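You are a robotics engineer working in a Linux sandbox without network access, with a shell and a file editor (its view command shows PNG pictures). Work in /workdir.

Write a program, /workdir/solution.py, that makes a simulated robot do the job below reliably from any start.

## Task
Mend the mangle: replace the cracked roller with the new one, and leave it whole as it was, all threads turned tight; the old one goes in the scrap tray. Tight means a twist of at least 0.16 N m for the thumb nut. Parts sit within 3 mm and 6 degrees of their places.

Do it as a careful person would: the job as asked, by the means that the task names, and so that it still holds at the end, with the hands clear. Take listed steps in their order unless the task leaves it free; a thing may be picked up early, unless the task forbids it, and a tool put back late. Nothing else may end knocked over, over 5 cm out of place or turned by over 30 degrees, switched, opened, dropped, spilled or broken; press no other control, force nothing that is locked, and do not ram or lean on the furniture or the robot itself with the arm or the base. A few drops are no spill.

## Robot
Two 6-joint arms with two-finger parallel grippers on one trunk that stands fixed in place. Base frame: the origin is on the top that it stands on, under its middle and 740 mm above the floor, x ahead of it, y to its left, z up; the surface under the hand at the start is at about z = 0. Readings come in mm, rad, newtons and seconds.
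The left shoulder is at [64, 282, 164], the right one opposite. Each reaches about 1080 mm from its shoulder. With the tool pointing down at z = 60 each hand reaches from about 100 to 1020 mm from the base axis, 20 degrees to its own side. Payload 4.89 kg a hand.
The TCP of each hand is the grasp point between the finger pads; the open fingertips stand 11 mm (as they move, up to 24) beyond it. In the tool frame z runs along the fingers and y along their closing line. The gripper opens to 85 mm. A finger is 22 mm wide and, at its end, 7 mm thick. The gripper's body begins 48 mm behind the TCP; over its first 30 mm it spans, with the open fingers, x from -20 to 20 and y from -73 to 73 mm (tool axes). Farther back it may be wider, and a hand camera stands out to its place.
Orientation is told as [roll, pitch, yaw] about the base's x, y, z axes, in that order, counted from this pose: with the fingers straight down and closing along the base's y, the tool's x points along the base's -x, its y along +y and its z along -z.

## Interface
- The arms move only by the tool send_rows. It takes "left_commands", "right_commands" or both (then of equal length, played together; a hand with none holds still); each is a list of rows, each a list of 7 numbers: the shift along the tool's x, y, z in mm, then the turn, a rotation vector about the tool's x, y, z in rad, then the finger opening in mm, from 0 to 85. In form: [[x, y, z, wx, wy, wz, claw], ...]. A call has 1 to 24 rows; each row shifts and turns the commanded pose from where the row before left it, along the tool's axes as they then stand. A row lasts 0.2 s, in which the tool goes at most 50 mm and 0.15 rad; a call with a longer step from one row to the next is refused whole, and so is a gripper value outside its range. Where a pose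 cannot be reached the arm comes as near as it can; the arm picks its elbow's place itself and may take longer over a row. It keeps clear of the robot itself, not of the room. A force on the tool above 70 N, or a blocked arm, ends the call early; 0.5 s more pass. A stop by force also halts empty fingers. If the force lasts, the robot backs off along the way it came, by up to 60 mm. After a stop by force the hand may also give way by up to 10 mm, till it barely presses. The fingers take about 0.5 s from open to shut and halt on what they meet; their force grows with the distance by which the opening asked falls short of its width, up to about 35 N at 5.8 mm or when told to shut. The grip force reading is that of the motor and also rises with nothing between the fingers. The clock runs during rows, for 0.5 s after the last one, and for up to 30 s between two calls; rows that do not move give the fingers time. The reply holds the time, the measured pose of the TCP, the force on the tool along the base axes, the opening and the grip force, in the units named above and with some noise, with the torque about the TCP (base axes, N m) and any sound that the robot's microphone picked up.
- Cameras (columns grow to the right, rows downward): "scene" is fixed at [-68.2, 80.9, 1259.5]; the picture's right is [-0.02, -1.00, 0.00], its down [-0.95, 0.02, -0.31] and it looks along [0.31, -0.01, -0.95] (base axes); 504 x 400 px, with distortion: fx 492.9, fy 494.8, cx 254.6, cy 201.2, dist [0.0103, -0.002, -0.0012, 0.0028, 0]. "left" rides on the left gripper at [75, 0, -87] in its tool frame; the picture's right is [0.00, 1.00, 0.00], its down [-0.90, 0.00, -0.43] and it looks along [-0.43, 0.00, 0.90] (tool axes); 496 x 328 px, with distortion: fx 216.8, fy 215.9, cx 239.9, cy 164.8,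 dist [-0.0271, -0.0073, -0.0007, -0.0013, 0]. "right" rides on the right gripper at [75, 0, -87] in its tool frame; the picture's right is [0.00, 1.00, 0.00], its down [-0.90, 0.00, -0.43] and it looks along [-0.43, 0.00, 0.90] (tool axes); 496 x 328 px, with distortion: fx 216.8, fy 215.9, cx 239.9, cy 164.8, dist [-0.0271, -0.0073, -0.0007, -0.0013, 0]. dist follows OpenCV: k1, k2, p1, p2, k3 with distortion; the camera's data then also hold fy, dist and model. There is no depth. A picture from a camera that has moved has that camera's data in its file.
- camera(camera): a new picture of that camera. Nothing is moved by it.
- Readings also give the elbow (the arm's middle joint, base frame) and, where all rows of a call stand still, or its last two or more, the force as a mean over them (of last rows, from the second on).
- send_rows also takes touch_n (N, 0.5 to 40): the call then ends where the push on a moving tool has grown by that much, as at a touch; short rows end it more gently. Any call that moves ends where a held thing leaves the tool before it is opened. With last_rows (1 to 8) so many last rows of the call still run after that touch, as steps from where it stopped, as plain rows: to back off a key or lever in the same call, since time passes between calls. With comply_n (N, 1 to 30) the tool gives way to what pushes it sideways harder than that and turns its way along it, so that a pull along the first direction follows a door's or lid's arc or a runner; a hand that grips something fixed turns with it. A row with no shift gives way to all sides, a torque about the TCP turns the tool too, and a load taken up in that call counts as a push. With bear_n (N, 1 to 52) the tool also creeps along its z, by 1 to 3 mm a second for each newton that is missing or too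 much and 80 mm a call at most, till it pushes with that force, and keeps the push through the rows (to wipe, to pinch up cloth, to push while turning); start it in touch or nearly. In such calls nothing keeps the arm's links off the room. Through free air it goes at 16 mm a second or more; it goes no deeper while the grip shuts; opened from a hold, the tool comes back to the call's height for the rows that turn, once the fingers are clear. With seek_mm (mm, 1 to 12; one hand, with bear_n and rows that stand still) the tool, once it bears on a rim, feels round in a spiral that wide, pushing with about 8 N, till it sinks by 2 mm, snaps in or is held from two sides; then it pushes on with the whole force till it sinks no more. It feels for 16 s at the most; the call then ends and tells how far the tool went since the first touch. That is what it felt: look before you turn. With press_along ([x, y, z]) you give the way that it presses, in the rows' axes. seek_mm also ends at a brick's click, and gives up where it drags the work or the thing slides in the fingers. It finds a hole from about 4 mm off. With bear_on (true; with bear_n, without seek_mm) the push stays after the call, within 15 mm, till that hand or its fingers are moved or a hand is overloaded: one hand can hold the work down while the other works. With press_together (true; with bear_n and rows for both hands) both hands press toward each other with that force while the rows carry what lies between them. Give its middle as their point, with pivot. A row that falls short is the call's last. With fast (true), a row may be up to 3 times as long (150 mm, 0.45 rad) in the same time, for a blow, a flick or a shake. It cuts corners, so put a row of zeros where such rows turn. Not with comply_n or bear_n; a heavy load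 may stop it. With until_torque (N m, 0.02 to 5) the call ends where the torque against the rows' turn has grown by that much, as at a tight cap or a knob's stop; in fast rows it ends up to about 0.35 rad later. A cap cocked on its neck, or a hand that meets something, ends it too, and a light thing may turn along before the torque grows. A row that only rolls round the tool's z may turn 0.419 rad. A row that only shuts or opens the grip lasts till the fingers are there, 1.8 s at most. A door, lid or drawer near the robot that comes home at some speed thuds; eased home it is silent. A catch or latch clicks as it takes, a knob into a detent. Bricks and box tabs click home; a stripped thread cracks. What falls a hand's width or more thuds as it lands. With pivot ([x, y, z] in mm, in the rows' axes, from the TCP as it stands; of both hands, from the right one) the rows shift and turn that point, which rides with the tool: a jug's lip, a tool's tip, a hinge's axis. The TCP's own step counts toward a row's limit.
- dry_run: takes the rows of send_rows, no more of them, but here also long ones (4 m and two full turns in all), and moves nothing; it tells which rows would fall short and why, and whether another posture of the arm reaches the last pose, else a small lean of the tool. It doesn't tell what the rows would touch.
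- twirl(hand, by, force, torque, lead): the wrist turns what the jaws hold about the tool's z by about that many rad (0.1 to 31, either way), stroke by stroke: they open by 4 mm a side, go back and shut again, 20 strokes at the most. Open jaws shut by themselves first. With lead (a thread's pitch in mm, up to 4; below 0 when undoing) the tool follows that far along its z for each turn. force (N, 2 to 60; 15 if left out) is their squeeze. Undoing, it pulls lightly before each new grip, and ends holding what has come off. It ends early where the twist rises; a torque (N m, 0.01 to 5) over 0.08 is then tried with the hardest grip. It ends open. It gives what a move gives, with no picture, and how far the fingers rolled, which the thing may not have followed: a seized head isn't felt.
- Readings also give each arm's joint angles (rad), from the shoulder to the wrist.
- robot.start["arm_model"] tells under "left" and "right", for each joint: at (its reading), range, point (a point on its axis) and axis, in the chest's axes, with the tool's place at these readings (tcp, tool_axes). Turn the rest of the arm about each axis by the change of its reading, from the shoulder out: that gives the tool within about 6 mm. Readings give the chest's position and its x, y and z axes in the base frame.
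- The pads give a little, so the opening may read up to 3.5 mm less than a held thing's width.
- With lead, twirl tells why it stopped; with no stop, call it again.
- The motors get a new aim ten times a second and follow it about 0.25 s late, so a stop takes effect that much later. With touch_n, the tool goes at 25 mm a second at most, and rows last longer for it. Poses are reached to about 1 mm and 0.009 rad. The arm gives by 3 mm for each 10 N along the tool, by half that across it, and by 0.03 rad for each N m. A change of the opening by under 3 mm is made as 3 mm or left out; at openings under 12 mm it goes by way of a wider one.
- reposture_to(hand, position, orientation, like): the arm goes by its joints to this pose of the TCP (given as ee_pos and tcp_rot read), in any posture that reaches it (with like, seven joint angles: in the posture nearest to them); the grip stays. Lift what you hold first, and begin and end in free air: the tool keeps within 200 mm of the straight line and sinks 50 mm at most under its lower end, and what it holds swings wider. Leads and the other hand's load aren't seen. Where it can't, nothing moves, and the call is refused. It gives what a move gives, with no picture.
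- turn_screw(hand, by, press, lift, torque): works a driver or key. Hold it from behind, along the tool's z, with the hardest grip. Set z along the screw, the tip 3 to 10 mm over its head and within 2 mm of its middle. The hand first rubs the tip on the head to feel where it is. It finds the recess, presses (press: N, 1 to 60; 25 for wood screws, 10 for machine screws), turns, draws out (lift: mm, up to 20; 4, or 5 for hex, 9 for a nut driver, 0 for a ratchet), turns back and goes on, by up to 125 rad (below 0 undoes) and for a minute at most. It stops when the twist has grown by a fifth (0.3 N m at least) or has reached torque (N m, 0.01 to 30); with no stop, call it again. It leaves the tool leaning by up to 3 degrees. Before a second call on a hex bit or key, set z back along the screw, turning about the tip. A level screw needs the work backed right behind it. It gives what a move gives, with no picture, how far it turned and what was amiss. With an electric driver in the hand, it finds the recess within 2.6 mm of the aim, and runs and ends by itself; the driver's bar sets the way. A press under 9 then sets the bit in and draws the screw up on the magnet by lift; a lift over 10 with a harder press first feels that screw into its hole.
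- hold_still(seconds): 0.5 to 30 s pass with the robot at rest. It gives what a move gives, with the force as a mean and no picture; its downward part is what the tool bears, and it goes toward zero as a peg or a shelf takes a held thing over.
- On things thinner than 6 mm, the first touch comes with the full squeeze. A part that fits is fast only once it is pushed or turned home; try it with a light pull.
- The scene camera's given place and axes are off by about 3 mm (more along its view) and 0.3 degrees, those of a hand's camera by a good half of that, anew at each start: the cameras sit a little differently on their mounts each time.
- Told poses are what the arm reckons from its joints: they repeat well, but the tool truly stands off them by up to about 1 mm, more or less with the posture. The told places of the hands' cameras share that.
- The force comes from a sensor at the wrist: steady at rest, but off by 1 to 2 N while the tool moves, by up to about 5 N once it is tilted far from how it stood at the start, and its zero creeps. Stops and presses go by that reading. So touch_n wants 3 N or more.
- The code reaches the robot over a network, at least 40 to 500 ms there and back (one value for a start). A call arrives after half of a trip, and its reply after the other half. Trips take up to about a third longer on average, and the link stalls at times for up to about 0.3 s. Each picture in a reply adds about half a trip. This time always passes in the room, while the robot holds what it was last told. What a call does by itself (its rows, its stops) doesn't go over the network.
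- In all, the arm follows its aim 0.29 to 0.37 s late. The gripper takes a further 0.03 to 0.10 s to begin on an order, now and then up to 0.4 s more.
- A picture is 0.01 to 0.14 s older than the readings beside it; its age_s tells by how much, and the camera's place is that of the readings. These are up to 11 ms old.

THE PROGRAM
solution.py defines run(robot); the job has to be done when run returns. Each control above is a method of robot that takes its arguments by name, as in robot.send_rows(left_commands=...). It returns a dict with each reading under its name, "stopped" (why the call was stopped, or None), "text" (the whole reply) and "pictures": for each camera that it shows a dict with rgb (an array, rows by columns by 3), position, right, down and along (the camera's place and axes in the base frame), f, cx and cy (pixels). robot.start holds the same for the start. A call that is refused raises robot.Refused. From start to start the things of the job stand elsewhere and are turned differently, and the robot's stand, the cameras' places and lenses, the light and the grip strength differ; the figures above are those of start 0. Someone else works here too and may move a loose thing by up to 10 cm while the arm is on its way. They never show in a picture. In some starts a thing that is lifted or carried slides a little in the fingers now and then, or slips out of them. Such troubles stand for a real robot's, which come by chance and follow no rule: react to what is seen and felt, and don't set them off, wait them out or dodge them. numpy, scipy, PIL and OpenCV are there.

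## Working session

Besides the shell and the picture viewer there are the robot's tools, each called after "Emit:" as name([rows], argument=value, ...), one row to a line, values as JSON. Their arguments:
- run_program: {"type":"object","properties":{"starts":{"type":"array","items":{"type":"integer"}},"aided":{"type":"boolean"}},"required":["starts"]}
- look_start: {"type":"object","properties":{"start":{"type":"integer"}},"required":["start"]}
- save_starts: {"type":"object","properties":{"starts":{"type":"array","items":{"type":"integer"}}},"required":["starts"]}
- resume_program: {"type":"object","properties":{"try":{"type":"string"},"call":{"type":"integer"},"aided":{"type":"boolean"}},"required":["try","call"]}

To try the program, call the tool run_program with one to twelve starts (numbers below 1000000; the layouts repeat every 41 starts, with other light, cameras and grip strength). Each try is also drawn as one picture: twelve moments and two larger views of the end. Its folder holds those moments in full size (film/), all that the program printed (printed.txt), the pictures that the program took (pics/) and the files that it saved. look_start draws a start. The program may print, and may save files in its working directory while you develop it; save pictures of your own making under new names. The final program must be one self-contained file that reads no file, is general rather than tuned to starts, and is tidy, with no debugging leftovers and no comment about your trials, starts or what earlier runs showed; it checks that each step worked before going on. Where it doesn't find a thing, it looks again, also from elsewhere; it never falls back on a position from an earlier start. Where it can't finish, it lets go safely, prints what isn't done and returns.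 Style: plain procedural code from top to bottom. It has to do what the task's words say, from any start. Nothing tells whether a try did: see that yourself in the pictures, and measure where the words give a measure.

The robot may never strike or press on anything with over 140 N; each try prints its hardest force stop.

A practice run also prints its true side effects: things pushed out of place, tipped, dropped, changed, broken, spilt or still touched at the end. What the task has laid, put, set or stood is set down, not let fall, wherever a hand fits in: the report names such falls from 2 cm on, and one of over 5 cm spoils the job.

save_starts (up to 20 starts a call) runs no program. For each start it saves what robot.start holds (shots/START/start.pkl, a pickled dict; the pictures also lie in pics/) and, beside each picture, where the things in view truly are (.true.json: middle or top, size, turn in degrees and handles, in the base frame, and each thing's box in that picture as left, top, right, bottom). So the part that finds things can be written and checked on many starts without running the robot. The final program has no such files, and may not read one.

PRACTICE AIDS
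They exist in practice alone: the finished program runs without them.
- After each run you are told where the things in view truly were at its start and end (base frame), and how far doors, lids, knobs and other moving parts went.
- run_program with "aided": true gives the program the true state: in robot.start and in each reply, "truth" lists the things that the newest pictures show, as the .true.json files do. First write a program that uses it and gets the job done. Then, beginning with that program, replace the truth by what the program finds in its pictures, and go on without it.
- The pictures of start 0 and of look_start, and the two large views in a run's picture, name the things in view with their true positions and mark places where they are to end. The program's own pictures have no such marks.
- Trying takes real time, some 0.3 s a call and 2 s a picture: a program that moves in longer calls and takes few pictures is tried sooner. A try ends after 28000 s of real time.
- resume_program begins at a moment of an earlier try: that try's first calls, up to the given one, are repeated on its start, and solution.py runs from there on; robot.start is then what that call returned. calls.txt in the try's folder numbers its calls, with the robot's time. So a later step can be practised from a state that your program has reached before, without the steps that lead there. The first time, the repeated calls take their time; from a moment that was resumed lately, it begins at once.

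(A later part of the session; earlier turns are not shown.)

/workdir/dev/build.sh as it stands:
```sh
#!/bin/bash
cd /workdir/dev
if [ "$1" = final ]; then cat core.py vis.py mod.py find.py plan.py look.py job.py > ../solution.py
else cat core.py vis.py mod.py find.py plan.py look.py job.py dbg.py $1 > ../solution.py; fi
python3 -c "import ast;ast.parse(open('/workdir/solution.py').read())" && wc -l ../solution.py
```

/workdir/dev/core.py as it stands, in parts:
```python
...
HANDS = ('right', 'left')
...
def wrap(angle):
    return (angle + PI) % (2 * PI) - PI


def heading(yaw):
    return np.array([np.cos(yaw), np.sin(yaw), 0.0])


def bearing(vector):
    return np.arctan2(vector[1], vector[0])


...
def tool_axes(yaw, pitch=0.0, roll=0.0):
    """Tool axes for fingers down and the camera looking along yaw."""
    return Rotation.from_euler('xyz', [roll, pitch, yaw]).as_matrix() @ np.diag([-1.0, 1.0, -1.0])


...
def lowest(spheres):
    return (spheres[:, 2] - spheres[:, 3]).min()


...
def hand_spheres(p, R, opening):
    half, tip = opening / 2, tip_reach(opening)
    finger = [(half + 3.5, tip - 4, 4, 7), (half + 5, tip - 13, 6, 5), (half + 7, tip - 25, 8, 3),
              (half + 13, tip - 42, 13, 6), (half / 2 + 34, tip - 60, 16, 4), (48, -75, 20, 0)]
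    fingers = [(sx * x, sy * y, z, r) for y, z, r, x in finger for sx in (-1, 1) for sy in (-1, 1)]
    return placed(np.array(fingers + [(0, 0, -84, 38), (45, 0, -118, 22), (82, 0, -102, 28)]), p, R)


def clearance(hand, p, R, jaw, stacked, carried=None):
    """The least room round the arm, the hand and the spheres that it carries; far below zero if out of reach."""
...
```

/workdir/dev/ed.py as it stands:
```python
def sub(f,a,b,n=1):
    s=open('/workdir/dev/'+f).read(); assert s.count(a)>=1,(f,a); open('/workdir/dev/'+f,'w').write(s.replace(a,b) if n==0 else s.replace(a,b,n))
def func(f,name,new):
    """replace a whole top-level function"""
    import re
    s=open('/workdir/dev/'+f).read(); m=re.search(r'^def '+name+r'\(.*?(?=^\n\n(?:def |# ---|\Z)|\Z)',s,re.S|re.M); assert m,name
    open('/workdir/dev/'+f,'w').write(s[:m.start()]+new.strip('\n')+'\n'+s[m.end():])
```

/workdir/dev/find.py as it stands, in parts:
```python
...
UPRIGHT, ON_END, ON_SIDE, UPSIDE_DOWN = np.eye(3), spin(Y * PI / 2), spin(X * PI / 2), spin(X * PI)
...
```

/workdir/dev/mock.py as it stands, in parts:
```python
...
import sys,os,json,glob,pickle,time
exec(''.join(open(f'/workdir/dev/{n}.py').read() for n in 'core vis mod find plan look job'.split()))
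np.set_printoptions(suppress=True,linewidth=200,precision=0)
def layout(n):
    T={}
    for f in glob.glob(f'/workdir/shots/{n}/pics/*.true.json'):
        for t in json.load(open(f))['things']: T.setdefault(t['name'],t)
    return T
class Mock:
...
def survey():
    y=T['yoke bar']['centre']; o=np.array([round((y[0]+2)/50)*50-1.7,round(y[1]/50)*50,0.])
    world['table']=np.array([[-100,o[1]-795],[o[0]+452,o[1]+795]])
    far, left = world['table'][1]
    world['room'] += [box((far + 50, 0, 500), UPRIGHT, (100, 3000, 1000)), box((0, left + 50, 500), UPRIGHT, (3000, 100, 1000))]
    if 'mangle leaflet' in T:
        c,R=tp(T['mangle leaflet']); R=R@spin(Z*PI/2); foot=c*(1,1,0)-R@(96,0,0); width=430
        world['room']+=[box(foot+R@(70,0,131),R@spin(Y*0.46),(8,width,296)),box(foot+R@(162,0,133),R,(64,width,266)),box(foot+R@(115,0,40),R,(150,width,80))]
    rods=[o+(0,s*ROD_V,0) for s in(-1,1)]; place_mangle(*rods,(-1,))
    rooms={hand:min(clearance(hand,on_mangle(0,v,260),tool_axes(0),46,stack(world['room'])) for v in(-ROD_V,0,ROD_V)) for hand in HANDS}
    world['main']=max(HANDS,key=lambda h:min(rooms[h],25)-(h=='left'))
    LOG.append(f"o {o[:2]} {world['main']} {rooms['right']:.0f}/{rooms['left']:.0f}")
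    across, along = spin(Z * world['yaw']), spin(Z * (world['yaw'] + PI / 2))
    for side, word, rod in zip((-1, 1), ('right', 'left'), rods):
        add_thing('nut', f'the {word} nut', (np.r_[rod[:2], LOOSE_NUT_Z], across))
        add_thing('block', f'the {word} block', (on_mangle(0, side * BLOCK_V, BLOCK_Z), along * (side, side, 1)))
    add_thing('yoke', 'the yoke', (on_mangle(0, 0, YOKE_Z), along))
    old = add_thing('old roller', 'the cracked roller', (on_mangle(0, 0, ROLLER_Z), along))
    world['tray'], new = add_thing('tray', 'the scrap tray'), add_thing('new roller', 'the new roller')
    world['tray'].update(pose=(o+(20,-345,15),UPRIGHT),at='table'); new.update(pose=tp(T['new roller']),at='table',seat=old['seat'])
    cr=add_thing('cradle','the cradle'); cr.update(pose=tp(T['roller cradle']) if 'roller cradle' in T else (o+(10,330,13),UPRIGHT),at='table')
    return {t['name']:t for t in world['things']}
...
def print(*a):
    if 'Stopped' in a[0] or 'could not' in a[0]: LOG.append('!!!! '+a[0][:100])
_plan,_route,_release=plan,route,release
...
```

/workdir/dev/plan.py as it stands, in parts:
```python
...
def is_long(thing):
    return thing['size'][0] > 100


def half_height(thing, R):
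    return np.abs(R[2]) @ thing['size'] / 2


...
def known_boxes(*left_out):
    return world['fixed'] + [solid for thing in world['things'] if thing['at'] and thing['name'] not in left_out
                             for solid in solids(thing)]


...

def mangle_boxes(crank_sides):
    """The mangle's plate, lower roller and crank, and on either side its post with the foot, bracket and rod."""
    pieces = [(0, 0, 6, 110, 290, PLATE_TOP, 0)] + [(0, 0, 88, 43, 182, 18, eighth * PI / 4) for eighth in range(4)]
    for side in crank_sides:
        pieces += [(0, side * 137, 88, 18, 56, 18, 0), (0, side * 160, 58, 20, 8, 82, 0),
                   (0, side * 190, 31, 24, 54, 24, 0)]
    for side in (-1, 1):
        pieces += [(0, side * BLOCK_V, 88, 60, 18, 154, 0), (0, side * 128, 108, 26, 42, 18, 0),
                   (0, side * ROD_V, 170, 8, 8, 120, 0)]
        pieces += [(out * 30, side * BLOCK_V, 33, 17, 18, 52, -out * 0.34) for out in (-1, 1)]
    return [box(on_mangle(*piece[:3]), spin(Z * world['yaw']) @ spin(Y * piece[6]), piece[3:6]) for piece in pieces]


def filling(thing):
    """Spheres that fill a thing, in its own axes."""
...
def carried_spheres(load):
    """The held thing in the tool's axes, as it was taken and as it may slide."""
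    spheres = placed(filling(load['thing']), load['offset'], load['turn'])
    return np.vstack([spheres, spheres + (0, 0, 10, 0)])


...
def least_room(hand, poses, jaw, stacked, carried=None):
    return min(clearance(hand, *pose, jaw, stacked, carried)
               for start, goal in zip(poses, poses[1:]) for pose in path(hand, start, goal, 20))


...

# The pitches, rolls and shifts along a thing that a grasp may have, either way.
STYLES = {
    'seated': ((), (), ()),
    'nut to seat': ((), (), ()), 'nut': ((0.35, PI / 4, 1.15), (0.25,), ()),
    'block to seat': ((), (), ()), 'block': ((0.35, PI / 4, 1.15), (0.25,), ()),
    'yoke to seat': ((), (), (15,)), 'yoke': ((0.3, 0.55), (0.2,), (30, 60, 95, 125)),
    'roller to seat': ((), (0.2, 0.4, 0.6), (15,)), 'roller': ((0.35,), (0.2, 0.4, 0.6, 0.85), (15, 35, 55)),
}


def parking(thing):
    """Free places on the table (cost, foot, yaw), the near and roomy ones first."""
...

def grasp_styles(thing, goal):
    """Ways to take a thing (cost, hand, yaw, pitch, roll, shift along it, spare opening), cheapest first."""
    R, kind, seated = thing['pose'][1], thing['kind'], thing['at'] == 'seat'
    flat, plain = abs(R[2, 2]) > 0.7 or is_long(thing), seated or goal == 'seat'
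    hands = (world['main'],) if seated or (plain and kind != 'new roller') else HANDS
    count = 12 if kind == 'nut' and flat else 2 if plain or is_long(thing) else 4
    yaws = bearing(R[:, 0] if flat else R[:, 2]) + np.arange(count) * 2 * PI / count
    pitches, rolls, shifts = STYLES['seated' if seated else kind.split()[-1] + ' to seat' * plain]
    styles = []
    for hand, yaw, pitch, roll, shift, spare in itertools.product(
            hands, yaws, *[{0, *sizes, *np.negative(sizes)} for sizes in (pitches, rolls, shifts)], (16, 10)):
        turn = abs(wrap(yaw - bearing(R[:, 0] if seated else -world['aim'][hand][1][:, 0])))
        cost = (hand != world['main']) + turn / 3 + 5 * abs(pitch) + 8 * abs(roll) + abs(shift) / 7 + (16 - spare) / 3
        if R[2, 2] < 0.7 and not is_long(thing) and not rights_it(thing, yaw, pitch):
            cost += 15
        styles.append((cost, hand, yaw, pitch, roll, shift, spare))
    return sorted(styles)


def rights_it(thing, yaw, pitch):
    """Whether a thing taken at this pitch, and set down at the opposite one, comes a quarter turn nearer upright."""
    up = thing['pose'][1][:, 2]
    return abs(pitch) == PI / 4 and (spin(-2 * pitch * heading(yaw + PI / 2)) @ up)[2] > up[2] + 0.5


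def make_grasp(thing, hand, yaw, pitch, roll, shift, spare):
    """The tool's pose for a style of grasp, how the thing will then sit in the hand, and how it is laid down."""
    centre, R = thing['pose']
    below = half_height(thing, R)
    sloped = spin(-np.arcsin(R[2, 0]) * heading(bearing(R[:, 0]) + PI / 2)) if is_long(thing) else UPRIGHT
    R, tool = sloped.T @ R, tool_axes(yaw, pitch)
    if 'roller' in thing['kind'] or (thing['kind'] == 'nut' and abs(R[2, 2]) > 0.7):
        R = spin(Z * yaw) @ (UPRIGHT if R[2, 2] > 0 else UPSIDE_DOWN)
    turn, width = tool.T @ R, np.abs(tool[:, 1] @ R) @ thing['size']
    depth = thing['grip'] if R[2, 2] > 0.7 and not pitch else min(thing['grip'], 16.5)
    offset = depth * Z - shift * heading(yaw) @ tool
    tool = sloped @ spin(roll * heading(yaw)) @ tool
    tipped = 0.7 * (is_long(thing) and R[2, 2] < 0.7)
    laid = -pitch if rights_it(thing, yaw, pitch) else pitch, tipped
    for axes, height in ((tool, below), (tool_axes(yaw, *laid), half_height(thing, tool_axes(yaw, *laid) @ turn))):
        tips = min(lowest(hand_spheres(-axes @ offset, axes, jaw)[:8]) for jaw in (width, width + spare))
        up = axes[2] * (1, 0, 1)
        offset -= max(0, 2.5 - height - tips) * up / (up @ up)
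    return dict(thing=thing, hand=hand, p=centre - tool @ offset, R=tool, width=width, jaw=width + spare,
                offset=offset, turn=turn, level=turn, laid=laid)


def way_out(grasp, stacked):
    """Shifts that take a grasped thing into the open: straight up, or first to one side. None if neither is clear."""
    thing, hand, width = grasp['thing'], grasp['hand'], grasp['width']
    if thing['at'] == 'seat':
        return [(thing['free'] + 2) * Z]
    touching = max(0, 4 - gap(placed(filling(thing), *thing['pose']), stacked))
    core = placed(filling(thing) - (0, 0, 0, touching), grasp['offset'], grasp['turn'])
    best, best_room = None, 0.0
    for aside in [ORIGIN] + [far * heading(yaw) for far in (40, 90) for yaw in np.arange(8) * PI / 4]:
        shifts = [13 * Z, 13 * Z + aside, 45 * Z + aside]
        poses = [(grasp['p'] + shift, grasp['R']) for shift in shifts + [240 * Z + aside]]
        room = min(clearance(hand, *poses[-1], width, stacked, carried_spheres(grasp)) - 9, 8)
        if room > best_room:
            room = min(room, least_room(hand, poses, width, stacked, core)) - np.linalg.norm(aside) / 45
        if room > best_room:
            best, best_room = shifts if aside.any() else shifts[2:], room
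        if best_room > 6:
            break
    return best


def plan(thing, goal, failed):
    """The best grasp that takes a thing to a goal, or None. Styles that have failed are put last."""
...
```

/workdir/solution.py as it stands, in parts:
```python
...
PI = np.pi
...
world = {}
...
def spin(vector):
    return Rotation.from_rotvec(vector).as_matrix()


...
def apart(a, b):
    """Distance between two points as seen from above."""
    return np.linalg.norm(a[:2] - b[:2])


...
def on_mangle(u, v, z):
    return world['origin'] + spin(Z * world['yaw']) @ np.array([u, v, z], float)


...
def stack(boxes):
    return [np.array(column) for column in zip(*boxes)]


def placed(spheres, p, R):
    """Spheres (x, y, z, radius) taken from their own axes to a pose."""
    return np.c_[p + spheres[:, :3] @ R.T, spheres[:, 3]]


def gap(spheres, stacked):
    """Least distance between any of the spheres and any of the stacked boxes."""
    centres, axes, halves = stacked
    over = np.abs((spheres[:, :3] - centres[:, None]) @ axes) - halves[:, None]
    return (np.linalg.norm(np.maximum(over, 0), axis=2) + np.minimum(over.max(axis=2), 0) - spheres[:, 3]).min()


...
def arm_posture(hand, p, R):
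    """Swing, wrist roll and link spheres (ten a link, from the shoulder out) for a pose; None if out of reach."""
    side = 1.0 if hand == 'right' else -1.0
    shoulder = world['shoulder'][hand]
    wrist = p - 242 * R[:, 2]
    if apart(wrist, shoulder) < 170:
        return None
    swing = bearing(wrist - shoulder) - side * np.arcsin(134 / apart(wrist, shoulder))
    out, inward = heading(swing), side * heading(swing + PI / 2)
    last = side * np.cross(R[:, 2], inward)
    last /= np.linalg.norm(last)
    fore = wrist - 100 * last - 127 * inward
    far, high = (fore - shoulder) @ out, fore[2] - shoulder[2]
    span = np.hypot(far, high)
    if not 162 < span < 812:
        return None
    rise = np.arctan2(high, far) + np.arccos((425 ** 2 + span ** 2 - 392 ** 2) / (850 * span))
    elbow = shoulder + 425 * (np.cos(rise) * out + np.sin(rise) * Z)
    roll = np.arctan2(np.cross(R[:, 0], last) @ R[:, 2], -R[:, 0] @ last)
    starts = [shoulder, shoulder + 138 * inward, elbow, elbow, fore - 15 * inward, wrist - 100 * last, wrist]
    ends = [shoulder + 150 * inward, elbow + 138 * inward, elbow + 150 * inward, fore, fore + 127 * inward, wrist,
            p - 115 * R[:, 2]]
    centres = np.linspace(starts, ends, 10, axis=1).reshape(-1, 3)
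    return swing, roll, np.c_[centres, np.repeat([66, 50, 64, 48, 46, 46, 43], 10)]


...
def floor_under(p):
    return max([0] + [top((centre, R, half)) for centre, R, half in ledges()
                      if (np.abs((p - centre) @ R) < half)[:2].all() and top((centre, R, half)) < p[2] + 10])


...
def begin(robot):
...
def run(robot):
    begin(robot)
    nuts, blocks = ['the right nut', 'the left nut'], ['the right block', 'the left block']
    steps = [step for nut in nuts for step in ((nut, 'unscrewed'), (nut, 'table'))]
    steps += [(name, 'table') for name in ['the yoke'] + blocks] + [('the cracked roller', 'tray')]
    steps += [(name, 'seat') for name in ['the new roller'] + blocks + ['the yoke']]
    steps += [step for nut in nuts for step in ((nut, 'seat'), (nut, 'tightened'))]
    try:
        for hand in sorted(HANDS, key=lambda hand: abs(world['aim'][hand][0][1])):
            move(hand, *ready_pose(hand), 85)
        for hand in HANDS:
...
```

```bash
cd /workdir/dev && ./build.sh final >/dev/null; cp old/v23/final.py ../solution.py; grep -l "def plan_push" -r . | head; cat > cov.py <<'E'
# Monte Carlo coverage of the grasp planner for fallen small parts.  cov.py zone seed count [srcdir]
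import sys,os; __name__='x'; zone,seed,count=sys.argv[1],int(sys.argv[2]),int(sys.argv[3])
src=open('/workdir/dev/mock.py').read()
if len(sys.argv)>4: src=src.replace("/workdir/dev/{n}.py","/workdir/dev/"+sys.argv[4]+"/{n}.py")
exec(src); import builtins; print=builtins.print
exec(open('/workdir/dev/plan.py').read().split('def mangle_boxes')[1].split('\n\n\n')[0].join(['def true_boxes','']))
def scene(n,name,gone):
    global T,LOG,PARK
    T=layout(n); LOG=[]; PARK=[]; m=Mock(n); begin(m); things=survey(); th=things[name]
    for k in ['the right nut','the left nut','the yoke','the right block'][:gone]:
        t=things[k]
        if t is not th: c,foot,y=parking(t)[0]; t.update(at='table',pose=(foot+t['size'][2]/2*Z,spin(Z*y)))
    return th
def case(i):
    rng=np.random.default_rng(1000*seed+i); n=int(rng.integers(41)); kind=rng.choice(['nut','block'])
    th=scene(n,'the left '+kind,2 if kind=='nut' else 4)
    rn=rng.choice(['UPRIGHT','UPSIDE_DOWN','ON_SIDE'],p=[.45,.4,.15]) if kind=='nut' else rng.choice(['UPRIGHT','ON_END','ON_SIDE'],p=[.2,.4,.4])
    stacked=stack(true_boxes((-1,))+known_boxes(th['name'])[len(world['fixed'])-len(world['room']):])
    while True:
        u,v=rng.uniform(-100,100),rng.uniform(-260,200)
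        if zone=='far':
            u,v=rng.normal(0,170),rng.normal(0,230)
            if abs(u)<100 and -260<v<200: continue
        yaw=rng.uniform(-PI,PI); R=spin(Z*yaw)@globals()[rn]; p=on_mangle(u,v,15); p[2]=floor_under(p)+half_height(th,R)
        s=placed(filling(th),p,R)
        if gap(s,stacked)>-0.5 and p[0]>-30 and min(apart(p,q) for q in world['shoulder'].values())>90: break
    th.update(at='table',pose=(p,R)); return n,th,rn,u,v,yaw
if count:
  bad=0
  only=os.environ.get('ONLY')
  for i in (map(int,only.split()) if only else range(count)):
    n,th,rn,u,v,yaw=case(i); t0=time.time(); g=_plan(th,'table',[]); dt=time.time()-t0
    if not g: bad+=1; print(f"X {i} L{n} {th['kind']} {rn} u{u:.0f} v{v:.0f} z{th['pose'][0][2]:.0f} yaw{np.degrees(yaw):.0f} xy{th['pose'][0][:2]} {dt:.0f}s",flush=True)
    elif dt>15: print('slow',i,round(dt))
  print('bad',bad,'of',count)
E
export OMP_NUM_THREADS=1 OPENBLAS_NUM_THREADS=1; (timeout 550 python3 cov.py near 1 150 old/v23 > /tmp/a.txt & timeout 550 python3 cov.py far 2 150 old/v23 > /tmp/b.txt; wait); tail -n1 /tmp/a.txt; cat /tmp/b.txt
```

```text
./old/push.py
bad 36 of 150
X 15 L32 block ON_END u-140 v107 z12 yaw-52 xy[ 58. 307.] 0s
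X 44 L18 nut ON_SIDE u-192 v-150 z15 yaw170 xy[ 157. -400.] 0s
X 66 L37 nut ON_SIDE u159 v497 z15 yaw120 xy[407. 747.] 0s
X 95 L8 block ON_SIDE u-161 v338 z16 yaw-143 xy[137. 338.] 0s
X 96 L40 nut ON_SIDE u436 v-154 z15 yaw-120 xy[ 784. -104.] 0s
X 134 L14 block UPRIGHT u-285 v-284 z27 yaw-52 xy[  13. -334.] 0s
bad 6 of 150
```

```bash
cd /workdir/dev && cat old/push.py; python3 - <<'E'
from ed import func,sub
sub('plan.py','''# The pitches, rolls and shifts along a thing that a grasp may have, either way.
STYLES = {
    'seated': ((), (), ()),
    'nut to seat': ((), (), ()), 'nut': ((0.35, PI / 4, 1.15), (0.25,), ()),
    'block to seat': ((), (), ()), 'block': ((0.35, PI / 4, 1.15), (0.25,), ()),
    'yoke to seat': ((), (), (15,)), 'yoke': ((0.3, 0.55), (0.2,), (30, 60, 95, 125)),
    'roller to seat': ((), (0.2, 0.4, 0.6), (15,)), 'roller': ((0.35,), (0.2, 0.4, 0.6, 0.85), (15, 35, 55)),
}
''','''# What a grasp may have, either way: pitches, rolls, shifts along the thing, and skews that the jaws take out.
SLANTS = (0.35, PI / 4, 1.0, 1.2, 1.35)
STYLES = {
    'square': ((), (), (), ()), 'nut': (SLANTS, (0.25,), (), (0.25, 0.5)), 'block': (SLANTS, (0.25,), (14,), (0.25, 0.5)),
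    'yoke to seat': ((), (), (15,), ()), 'yoke': ((0.3, 0.55), (0.2,), (30, 60, 95, 125), ()),
    'roller to seat': ((), (0.2, 0.4, 0.6), (15,), ()), 'roller': ((0.35,), (0.2, 0.4, 0.6, 0.85), (15, 35, 55), ()),
}
''')
func('plan.py','grasp_styles','''def grasp_styles(thing, goal):
    """Ways to take a thing (cost, hand, yaw, pitch, roll, shift along it, skew, spare opening), cheapest first."""
    R, kind, seated = thing['pose'][1], thing['kind'], thing['at'] == 'seat'
    flat, plain = abs(R[2, 2]) > 0.7 or is_long(thing), seated or goal == 'seat'
    hands = (world['main'],) if seated or (plain and kind != 'new roller') else HANDS
    disc = kind == 'nut' and flat
    count = 24 if disc else 2 if plain or is_long(thing) else 4
    yaws = bearing(R[:, 0] if flat else R[:, 2]) + np.arange(count) * 2 * PI / count
    name = 'square' if seated or (plain and not is_long(thing)) else kind.split()[-1] + ' to seat' * plain
    choices = [{0, *sizes, *np.negative(sizes)} for sizes in STYLES[name]]
    styles = []
    for hand, yaw, pitch, roll, shift, skew, spare in itertools.product(hands, yaws, *choices, (16, 10)):
        if (disc and skew) or abs(shift) > np.abs(heading(yaw) @ R) @ thing['size'] / 2 - 8:
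            continue
        turn = abs(wrap(yaw + skew - bearing(R[:, 0] if seated else -world['aim'][hand][1][:, 0])))
        cost = (hand != world['main']) + turn / 3 + 5 * abs(pitch) + 8 * abs(roll) + abs(shift) / 7 + (16 - spare) / 3
        if R[2, 2] < 0.7 and not is_long(thing) and not rights_it(thing, yaw, pitch):
            cost += 15
        styles.append((cost + 16 * abs(skew), hand, yaw, pitch, roll, shift, skew, spare))
    return sorted(styles)
''')
func('plan.py','make_grasp','''def make_grasp(thing, hand, yaw, pitch, roll, shift, skew, spare):
    """The tool's pose for a style of grasp, how the thing will then sit in the hand, and how it is laid down."""
    centre, R = thing['pose']
    below = half_height(thing, R)
    sloped = spin(-np.arcsin(R[2, 0]) * heading(bearing(R[:, 0]) + PI / 2)) if is_long(thing) else UPRIGHT
    R, tool = sloped.T @ R, tool_axes(yaw, pitch)
    if 'roller' in thing['kind'] or (thing['kind'] == 'nut' and abs(R[2, 2]) > 0.7):
        R = spin(Z * yaw) @ (UPRIGHT if R[2, 2] > 0 else UPSIDE_DOWN)
    width, span = (np.abs(heading(yaw + askew + PI / 2) @ R) @ thing['size'] for askew in (0, skew))
    depth = thing['grip'] if R[2, 2] > 0.7 and not pitch else min(thing['grip'], 16.5)
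    turn, offset = tool.T @ R, depth * Z - shift * heading(yaw) @ tool
    tool = sloped @ spin(skew * Z) @ spin(roll * heading(yaw)) @ tool
    tipped = 0.7 * (is_long(thing) and R[2, 2] < 0.7)
    laid = -pitch if rights_it(thing, yaw, pitch) else np.clip(pitch, -1.1, 1.1), tipped
    for axes, height in ((tool, below), (tool_axes(yaw, *laid), half_height(thing, tool_axes(yaw, *laid) @ turn))):
        tips = min(lowest(hand_spheres(-axes @ offset, axes, jaw)[:8]) for jaw in (width, span + spare))
        up = axes[2] * (1, 0, 1)
        offset -= max(0, 2.5 - height - tips) * up / (up @ up)
    return dict(thing=thing, hand=hand, p=centre - tool @ offset, R=tool, width=width, jaw=span + spare,
                offset=offset, turn=turn, level=turn, laid=laid)
''')
func('plan.py','way_out','''def way_out(grasp, stacked):
    """Shifts that take a grasped thing into the open: straight up, or first to one side. None if neither is clear."""
    thing, hand, width = grasp['thing'], grasp['hand'], grasp['width']
    if thing['at'] == 'seat':
        return [(thing['free'] + 2) * Z]
    held = placed(filling(thing), grasp['offset'], grasp['turn'])
    core = held - (0, 0, 0, max(0, 4 - gap(placed(held, grasp['p'], grasp['R']), stacked)))
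    sides = [heading(bearing(grasp['R'][:, 1]) + eighth * PI / 4) for eighth in range(8)]
    best, best_merit = None, -np.inf
    for far, side, up in [(0, X, 13), *itertools.product((40, 90, 160), sides, (13, 4))]:
        cost = far / 45 + (13 - up) / 9
        least = max(1, best_merit + cost)
        shifts = [up * Z, up * Z + far * side, 45 * Z + far * side]
        poses = [(grasp['p'] + shift, grasp['R']) for shift in shifts + [240 * Z + far * side]]
        room = min(clearance(hand, *poses[-1], width, stacked, carried_spheres(grasp)) - 8, 8) if least < 8 else 0
        if room > least:
            room = min(room, least_room(hand, poses, width, stacked, core))
        if room > least:
            best, best_merit = shifts if far else shifts[2:], room - cost
    return best
''')
E
export OMP_NUM_THREADS=1 OPENBLAS_NUM_THREADS=1; (timeout 570 python3 cov.py near 1 150 > /tmp/a2.txt & timeout 570 python3 cov.py far 2 150 > /tmp/b2.txt; wait); cat /tmp/a2.txt /tmp/b2.txt
```

```text
def shoves(thing):
    """Free ways (yaw, length) along which a thing would slide farther into the open, the best first."""
    centre, R = thing['pose']
    stacked = obstacles(thing)
    core, funnel = filling(thing) - (0, 0, 0, 3), np.array([(0, 0, 10, 25), (0, 0, 50, 45), (0, 0, 90, 70)])
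    least, found = gap(placed(funnel, centre, UPRIGHT), stacked) + 5, []
    for yaw in np.arange(16) * PI / 8:
        for length in range(10, 101, 10):
            end = centre + length * heading(yaw)
            if gap(placed(core, end, R), stacked) < 0:
                break
            merit = min(gap(placed(funnel, end, UPRIGHT), stacked), 10) - length / 20
            if merit > least:
                found.append((merit, yaw, length))
    return [(yaw, length) for _, yaw, length in sorted(found, reverse=True)]


def plan_push(thing):
    """How the shut fingertips can push a small thing into the open: hand, tool axes and the TCP's way; or None."""
    centre, R = thing['pose']
    body, stacked = placed(filling(thing), centre, R), stack(known_boxes(thing['name']))
    for yaw, length in shoves(thing):
        for pitch, turn, roll in itertools.product((-0.4, -0.7, -1.0, -1.2), np.arange(-5, 6) * PI / 8, (0, 1, -1)):
            tool = tool_axes(yaw + turn, pitch) @ spin(roll * PI / 2 * Z)
            tips = hand_spheres(ORIGIN, tool, 0)[:4]
            start = (centre - tips[:, :3].mean(axis=0)) * (1, 1, 0) + (lowest(body) + 4 - lowest(tips)) * Z
            while spacing(hand_spheres(start, tool, 0), body) < 5:
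                start -= 3 * heading(yaw)
            way = [start - 110 * tool[:, 2], start, start + (length + 5) * heading(yaw)]
            for hand in HANDS:
                if all(clearance(hand, p, tool, 0, stacked) > 2 for p in way[::-1]) and least_room(
                        hand, [(p, tool) for p in [way[0] + 200 * Z] + way], 0, stacked) > 2:
                    return hand, tool, way
    return None
X 2 L24 nut UPRIGHT u11 v-174 z8 yaw-137 xy[ 359. -124.] 3s
X 55 L18 block UPRIGHT u17 v-76 z39 yaw-180 xy[ 365. -326.] 1s
X 56 L27 block UPRIGHT u-8 v9 z39 yaw88 xy[340.  59.] 25s
X 89 L7 nut UPSIDE_DOWN u19 v-182 z8 yaw115 xy[ 368. -132.] 2s
slow 91 25
X 101 L8 block UPRIGHT u11 v63 z39 yaw129 xy[309.  63.] 3s
X 103 L17 nut UPSIDE_DOWN u16 v-179 z8 yaw125 xy[ 315. -179.] 2s
X 132 L33 nut UPRIGHT u-26 v200 z8 yaw-163 xy[222. 450.] 1s
X 139 L12 block UPRIGHT u28 v-136 z39 yaw143 xy[ 376. -186.] 2s
bad 8 of 150
X 15 L32 block ON_END u-140 v107 z12 yaw-52 xy[ 58. 307.] 10s
X 44 L18 nut ON_SIDE u-192 v-150 z15 yaw170 xy[ 157. -400.] 1s
X 66 L37 nut ON_SIDE u159 v497 z15 yaw120 xy[407. 747.] 1s
X 95 L8 block ON_SIDE u-161 v338 z16 yaw-143 xy[137. 338.] 35s
X 134 L14 block UPRIGHT u-285 v-284 z27 yaw-52 xy[  13. -334.] 1s
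bad 5 of 150
```

```bash
cd /workdir/dev; ls; cat build.sh; wc -l core.py vis.py mod.py find.py plan.py look.py job.py dbg.py; cat core.py
```

```text
a.txt
a2.txt
b.txt
b2.txt
boss.pkl
build.sh
core.py
cov.py
cstat.py
dbg.py
e1.py
e2.py
e3.py
e4.py
ed.py
fall0.pkl
fall1.pkl
find.py
fing.npy
g1.py
g2.py
geo.py
job.py
lg.sh
lib0.py
lib1.py
look.py
m0.png
m1.png
m1.txt
m2.png
m2.txt
m3.png
m_a.txt
m_b.txt
mc.py
mc1.txt
mc2.txt
mock.py
mod.py
mont.py
o0.txt
o1.txt
old
plan.py
probe.py
probe2.py
probe3.py
resumed.py
sab.py
skel.py
st0.pkl
st1.pkl
summ.py
t1.py
t10.py
t11.py
t12.py
t13.py
t14.py
t15.py
t16.py
t17.py
t18.py
t19.py
t2.py
t20.py
t21.py
t22.py
t23.py
t24.py
t25.py
t26.py
t27.py
t28.py
t29.py
t3.py
t30.py
t31.py
t32.py
t33.py
t34.py
t35.py
t36.py
t37.py
t38.py
t39.py
t4.py
t40.py
t41.py
t42.py
t43.py
t44.py
t45.py
t46.py
t47.py
t48.py
t49.py
t5.py
t50.py
t51.py
t52.py
t53.py
t54.py
t6.py
t7.py
t8.py
t9.py
t_arm.py
t_fing.py
tl.py
up.py
v.png
v2.png
vis.py
#!/bin/bash
cd /workdir/dev
if [ "$1" = final ]; then cat core.py vis.py mod.py find.py plan.py look.py job.py > ../solution.py
else cat core.py vis.py mod.py find.py plan.py look.py job.py dbg.py $1 > ../solution.py; fi
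python3 -c "import ast;ast.parse(open('/workdir/solution.py').read())" && wc -l ../solution.py
  262 core.py
  190 vis.py
   41 mod.py
  182 find.py
  295 plan.py
  294 look.py
  325 job.py
   95 dbg.py
 1684 total
"""Mends the mangle: takes off the nuts, the yoke and the blocks, swaps the roller and builds it up again."""
import itertools

import cv2
import numpy as np
from scipy.spatial.distance import cdist
from scipy.spatial.transform import Rotation

PI = np.pi
ORIGIN = np.zeros(3)
X, Y, Z = np.eye(3)
HANDS = ('right', 'left')

# The mangle's frame: u across it, v along its rollers, z up from the table. Heights are those of the parts' middles.
ROD_V, BLOCK_V = 137.0, 100.0
ROLLER_Z, BLOCK_Z, YOKE_Z, NUT_Z, LOOSE_NUT_Z = 130.0, 166.0, 201.0, 217.0, 225.0
PLATE_TOP, TRAY_FLOOR = 12.0, 4.0
THREAD_PITCH = 1.25
TIGHT_TWIST, FINAL_TWIST = 0.16, 0.42

ROLL_LIMIT = 3.04
NEAREST_X = -40.0

world = {}


class Stuck(Exception):
    """A step of the job could not be finished."""


class Dropped(Exception):
    """The thing in the hand has slipped out."""


# ---------------------------------------------------------------- geometry

def spin(vector):
    return Rotation.from_rotvec(vector).as_matrix()


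def wrap(angle):
    return (angle + PI) % (2 * PI) - PI


def heading(yaw):
    return np.array([np.cos(yaw), np.sin(yaw), 0.0])


def bearing(vector):
    return np.arctan2(vector[1], vector[0])


def apart(a, b):
    """Distance between two points as seen from above."""
    return np.linalg.norm(a[:2] - b[:2])


def tool_axes(yaw, pitch=0.0, roll=0.0):
    """Tool axes for fingers down and the camera looking along yaw."""
    return Rotation.from_euler('xyz', [roll, pitch, yaw]).as_matrix() @ np.diag([-1.0, 1.0, -1.0])


def on_mangle(u, v, z):
    return world['origin'] + spin(Z * world['yaw']) @ np.array([u, v, z], float)


def box(centre, R, size):
    return np.asarray(centre, float), R, np.asarray(size, float) / 2


def corners(solid):
    centre, R, half = solid
    return centre + (half * np.array(list(np.ndindex(2, 2, 2))) * 2 - half) @ R.T


def stack(boxes):
    return [np.array(column) for column in zip(*boxes)]


def placed(spheres, p, R):
    """Spheres (x, y, z, radius) taken from their own axes to a pose."""
    return np.c_[p + spheres[:, :3] @ R.T, spheres[:, 3]]


def gap(spheres, stacked):
    """Least distance between any of the spheres and any of the stacked boxes."""
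    centres, axes, halves = stacked
    over = np.abs((spheres[:, :3] - centres[:, None]) @ axes) - halves[:, None]
    return (np.linalg.norm(np.maximum(over, 0), axis=2) + np.minimum(over.max(axis=2), 0) - spheres[:, 3]).min()


def spacing(first, second):
    """Least distance between two sets of spheres."""
    return (cdist(first[:, :3], second[:, :3]) - first[:, 3:] - second[:, 3]).min()


def lowest(spheres):
    return (spheres[:, 2] - spheres[:, 3]).min()


# ---------------------------------------------------------------- the robot's shape

def other(hand):
    return HANDS[1 - HANDS.index(hand)]


def ready_pose(hand):
    """High over the table, looking down."""
    return np.array([320.0, 260.0 if hand == 'left' else -260.0, 480.0]), tool_axes(0)


def standby_pose(hand):
    """Raised upright, out of the other arm's way."""
    side = 1 if hand == 'left' else -1
    return np.array([350.0, side * 98.0, 1000.0]), tool_axes(-side * PI / 6, -PI / 2 + 0.1)


def tip_reach(opening):
    """How far the fingertips stand beyond the TCP."""
    return np.sqrt(57.15 ** 2 - (opening / 2 - 4.9) ** 2) - 32.8


def arm_posture(hand, p, R):
    """Swing, wrist roll and link spheres (ten a link, from the shoulder out) for a pose; None if out of reach."""
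    side = 1.0 if hand == 'right' else -1.0
    shoulder = world['shoulder'][hand]
    wrist = p - 242 * R[:, 2]
    if apart(wrist, shoulder) < 170:
        return None
    swing = bearing(wrist - shoulder) - side * np.arcsin(134 / apart(wrist, shoulder))
    out, inward = heading(swing), side * heading(swing + PI / 2)
    last = side * np.cross(R[:, 2], inward)
    last /= np.linalg.norm(last)
    fore = wrist - 100 * last - 127 * inward
    far, high = (fore - shoulder) @ out, fore[2] - shoulder[2]
    span = np.hypot(far, high)
    if not 162 < span < 812:
        return None
    rise = np.arctan2(high, far) + np.arccos((425 ** 2 + span ** 2 - 392 ** 2) / (850 * span))
    elbow = shoulder + 425 * (np.cos(rise) * out + np.sin(rise) * Z)
    roll = np.arctan2(np.cross(R[:, 0], last) @ R[:, 2], -R[:, 0] @ last)
    starts = [shoulder, shoulder + 138 * inward, elbow, elbow, fore - 15 * inward, wrist - 100 * last, wrist]
    ends = [shoulder + 150 * inward, elbow + 138 * inward, elbow + 150 * inward, fore, fore + 127 * inward, wrist,
            p - 115 * R[:, 2]]
    centres = np.linspace(starts, ends, 10, axis=1).reshape(-1, 3)
    return swing, roll, np.c_[centres, np.repeat([66, 50, 64, 48, 46, 46, 43], 10)]


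def hand_spheres(p, R, opening):
    half, tip = opening / 2, tip_reach(opening)
    finger = [(half + 3.5, tip - 4, 4, 7), (half + 5, tip - 13, 6, 5), (half + 7, tip - 25, 8, 3),
              (half + 13, tip - 42, 13, 6), (half / 2 + 34, tip - 60, 16, 4), (48, -75, 20, 0)]
    fingers = [(sx * x, sy * y, z, r) for y, z, r, x in finger for sx in (-1, 1) for sy in (-1, 1)]
    return placed(np.array(fingers + [(0, 0, -84, 38), (45, 0, -118, 22), (82, 0, -102, 28)]), p, R)


def clearance(hand, p, R, jaw, stacked, carried=None):
    """The least room round the arm, the hand and the spheres that it carries; far below zero if out of reach."""
    posture = arm_posture(hand, p, R)
    if posture is None or abs(posture[1]) > ROLL_LIMIT:
        return -100.0
    arm, tool = posture[2], hand_spheres(p, R, jaw)
    if lowest(tool) < 0.5:
        return -50.0
    if carried is not None:
        tool = np.vstack([tool, placed(carried, p, R)])
    body = np.vstack([arm[:20], world['feet']])
    return min(gap(tool, stacked), gap(arm, stacked) - 6, lowest(arm) - 10, 7 + 100 * (ROLL_LIMIT - abs(posture[1])),
               spacing(np.vstack([arm[40:], tool]), body) - 22,
               spacing(np.vstack([arm, tool]), world['resting'][other(hand)]) - 15)


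# ---------------------------------------------------------------- moving

def reading(hand, name):
    return world['reply'][hand + '_' + name]


def measured(hand):
    roll, pitch, yaw = reading(hand, 'tcp_rot')
    return np.array(reading(hand, 'ee_pos'), float), tool_axes(yaw, pitch, roll)


def force(hand):
    return np.array(world['reply'].get(hand + '_mean force', reading(hand, 'wrist_force')), float)


def wrist_roll(hand):
    """The last joint, counted as a turn about the tool's z."""
    return reading(hand, 'joint angles')[6] * (1 if hand == 'right' else -1)


def still_rows(jaw, count=2):
    return [[0, 0, 0, 0, 0, 0, jaw]] * count


def roll_rows(angle, jaw, advance=0.0):
    count = int(abs(angle) / 0.415) + 1
    return [[0, 0, advance / count, 0, 0, angle / count, jaw]] * count


def send(hand, rows, **options):
    """Play rows and keep track of the commanded pose. Returns whether they ran to their end."""
    for first in range(0, len(rows), 24):
        part = [[float(value) for value in row] for row in rows[first:first + 24]]
        world['reply'] = world['robot'].send_rows(**{hand + '_commands': part}, **options)
        world['jaw'][hand] = part[-1][6]
        p, R = world['aim'][hand]
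        for row in part:
            p, R = p + R @ row[:3], R @ spin(row[3:6])
        at, axes = measured(hand)
        astray = np.linalg.norm(at - p) > 12 or Rotation.from_matrix(axes.T @ R).magnitude() > 0.15
        ended = bool(world['reply']['stopped']) or astray
        world['aim'][hand] = (at, axes) if ended or 'bear_n' in options else (p, R)
        if world['load'] and reading(hand, 'opening') < 8:
            raise Dropped
        if ended:
            return False
    return True


def touched():
    """Whether the last call was ended by a touch."""
    return bool(world['reply']['stopped'])


def set_jaw(hand, jaw):
    send(hand, still_rows(jaw))


def path(hand, start, goal, step):
    """Poses along a straight line, turning the way that the last joint's range allows."""
    (p0, R0), (p1, R1) = start, goal
    first, last = arm_posture(hand, p0, R0), arm_posture(hand, p1, R1)
    turn = wrap(bearing(R1[:, 1]) - bearing(R0[:, 1]))
    if first and last:
        allowed = (last[0] - first[0]) - (last[1] - first[1])
        turn += 2 * PI * np.round((allowed - turn) / (2 * PI))
    lean = Rotation.from_matrix((spin(Z * turn) @ R0).T @ R1).as_rotvec()
    count = int(max(np.linalg.norm(p1 - p0) / step, (abs(turn) + np.linalg.norm(lean)) / 0.148)) + 1
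    return [(p0 + t * (p1 - p0), spin(Z * turn * t) @ R0 @ spin(lean * t)) for t in np.linspace(0, 1, count + 1)]


def move(hand, p, R=None, jaw=None, step=45.0, pause=0, **options):
    start = world['aim'][hand]
    jaw = world['jaw'][hand] if jaw is None else jaw
    poses = path(hand, start, (p, start[1] if R is None else R), step)
    rows = [[*(Ra.T @ (pb - pa)), *Rotation.from_matrix(Ra.T @ Rb).as_rotvec(), jaw]
            for (pa, Ra), (pb, Rb) in zip(poses, poses[1:])]
    return send(hand, rows + still_rows(jaw, pause), **options)


def move_exactly(hand, p, R=None, jaw=None, step=25.0, within=0.5):
    """In free air: go to the pose, and take out what the measured pose is still off."""
    R = world['aim'][hand][1] if R is None else R
    for _ in range(3):
        if not move(hand, p, R, jaw, step, pause=2):
            return False
        at, axes = world['aim'][hand] = measured(hand)
        if np.linalg.norm(at - p) < within and Rotation.from_matrix(axes.T @ R).magnitude() < within / 80:
            break
    return np.linalg.norm(at - p) < 3
```

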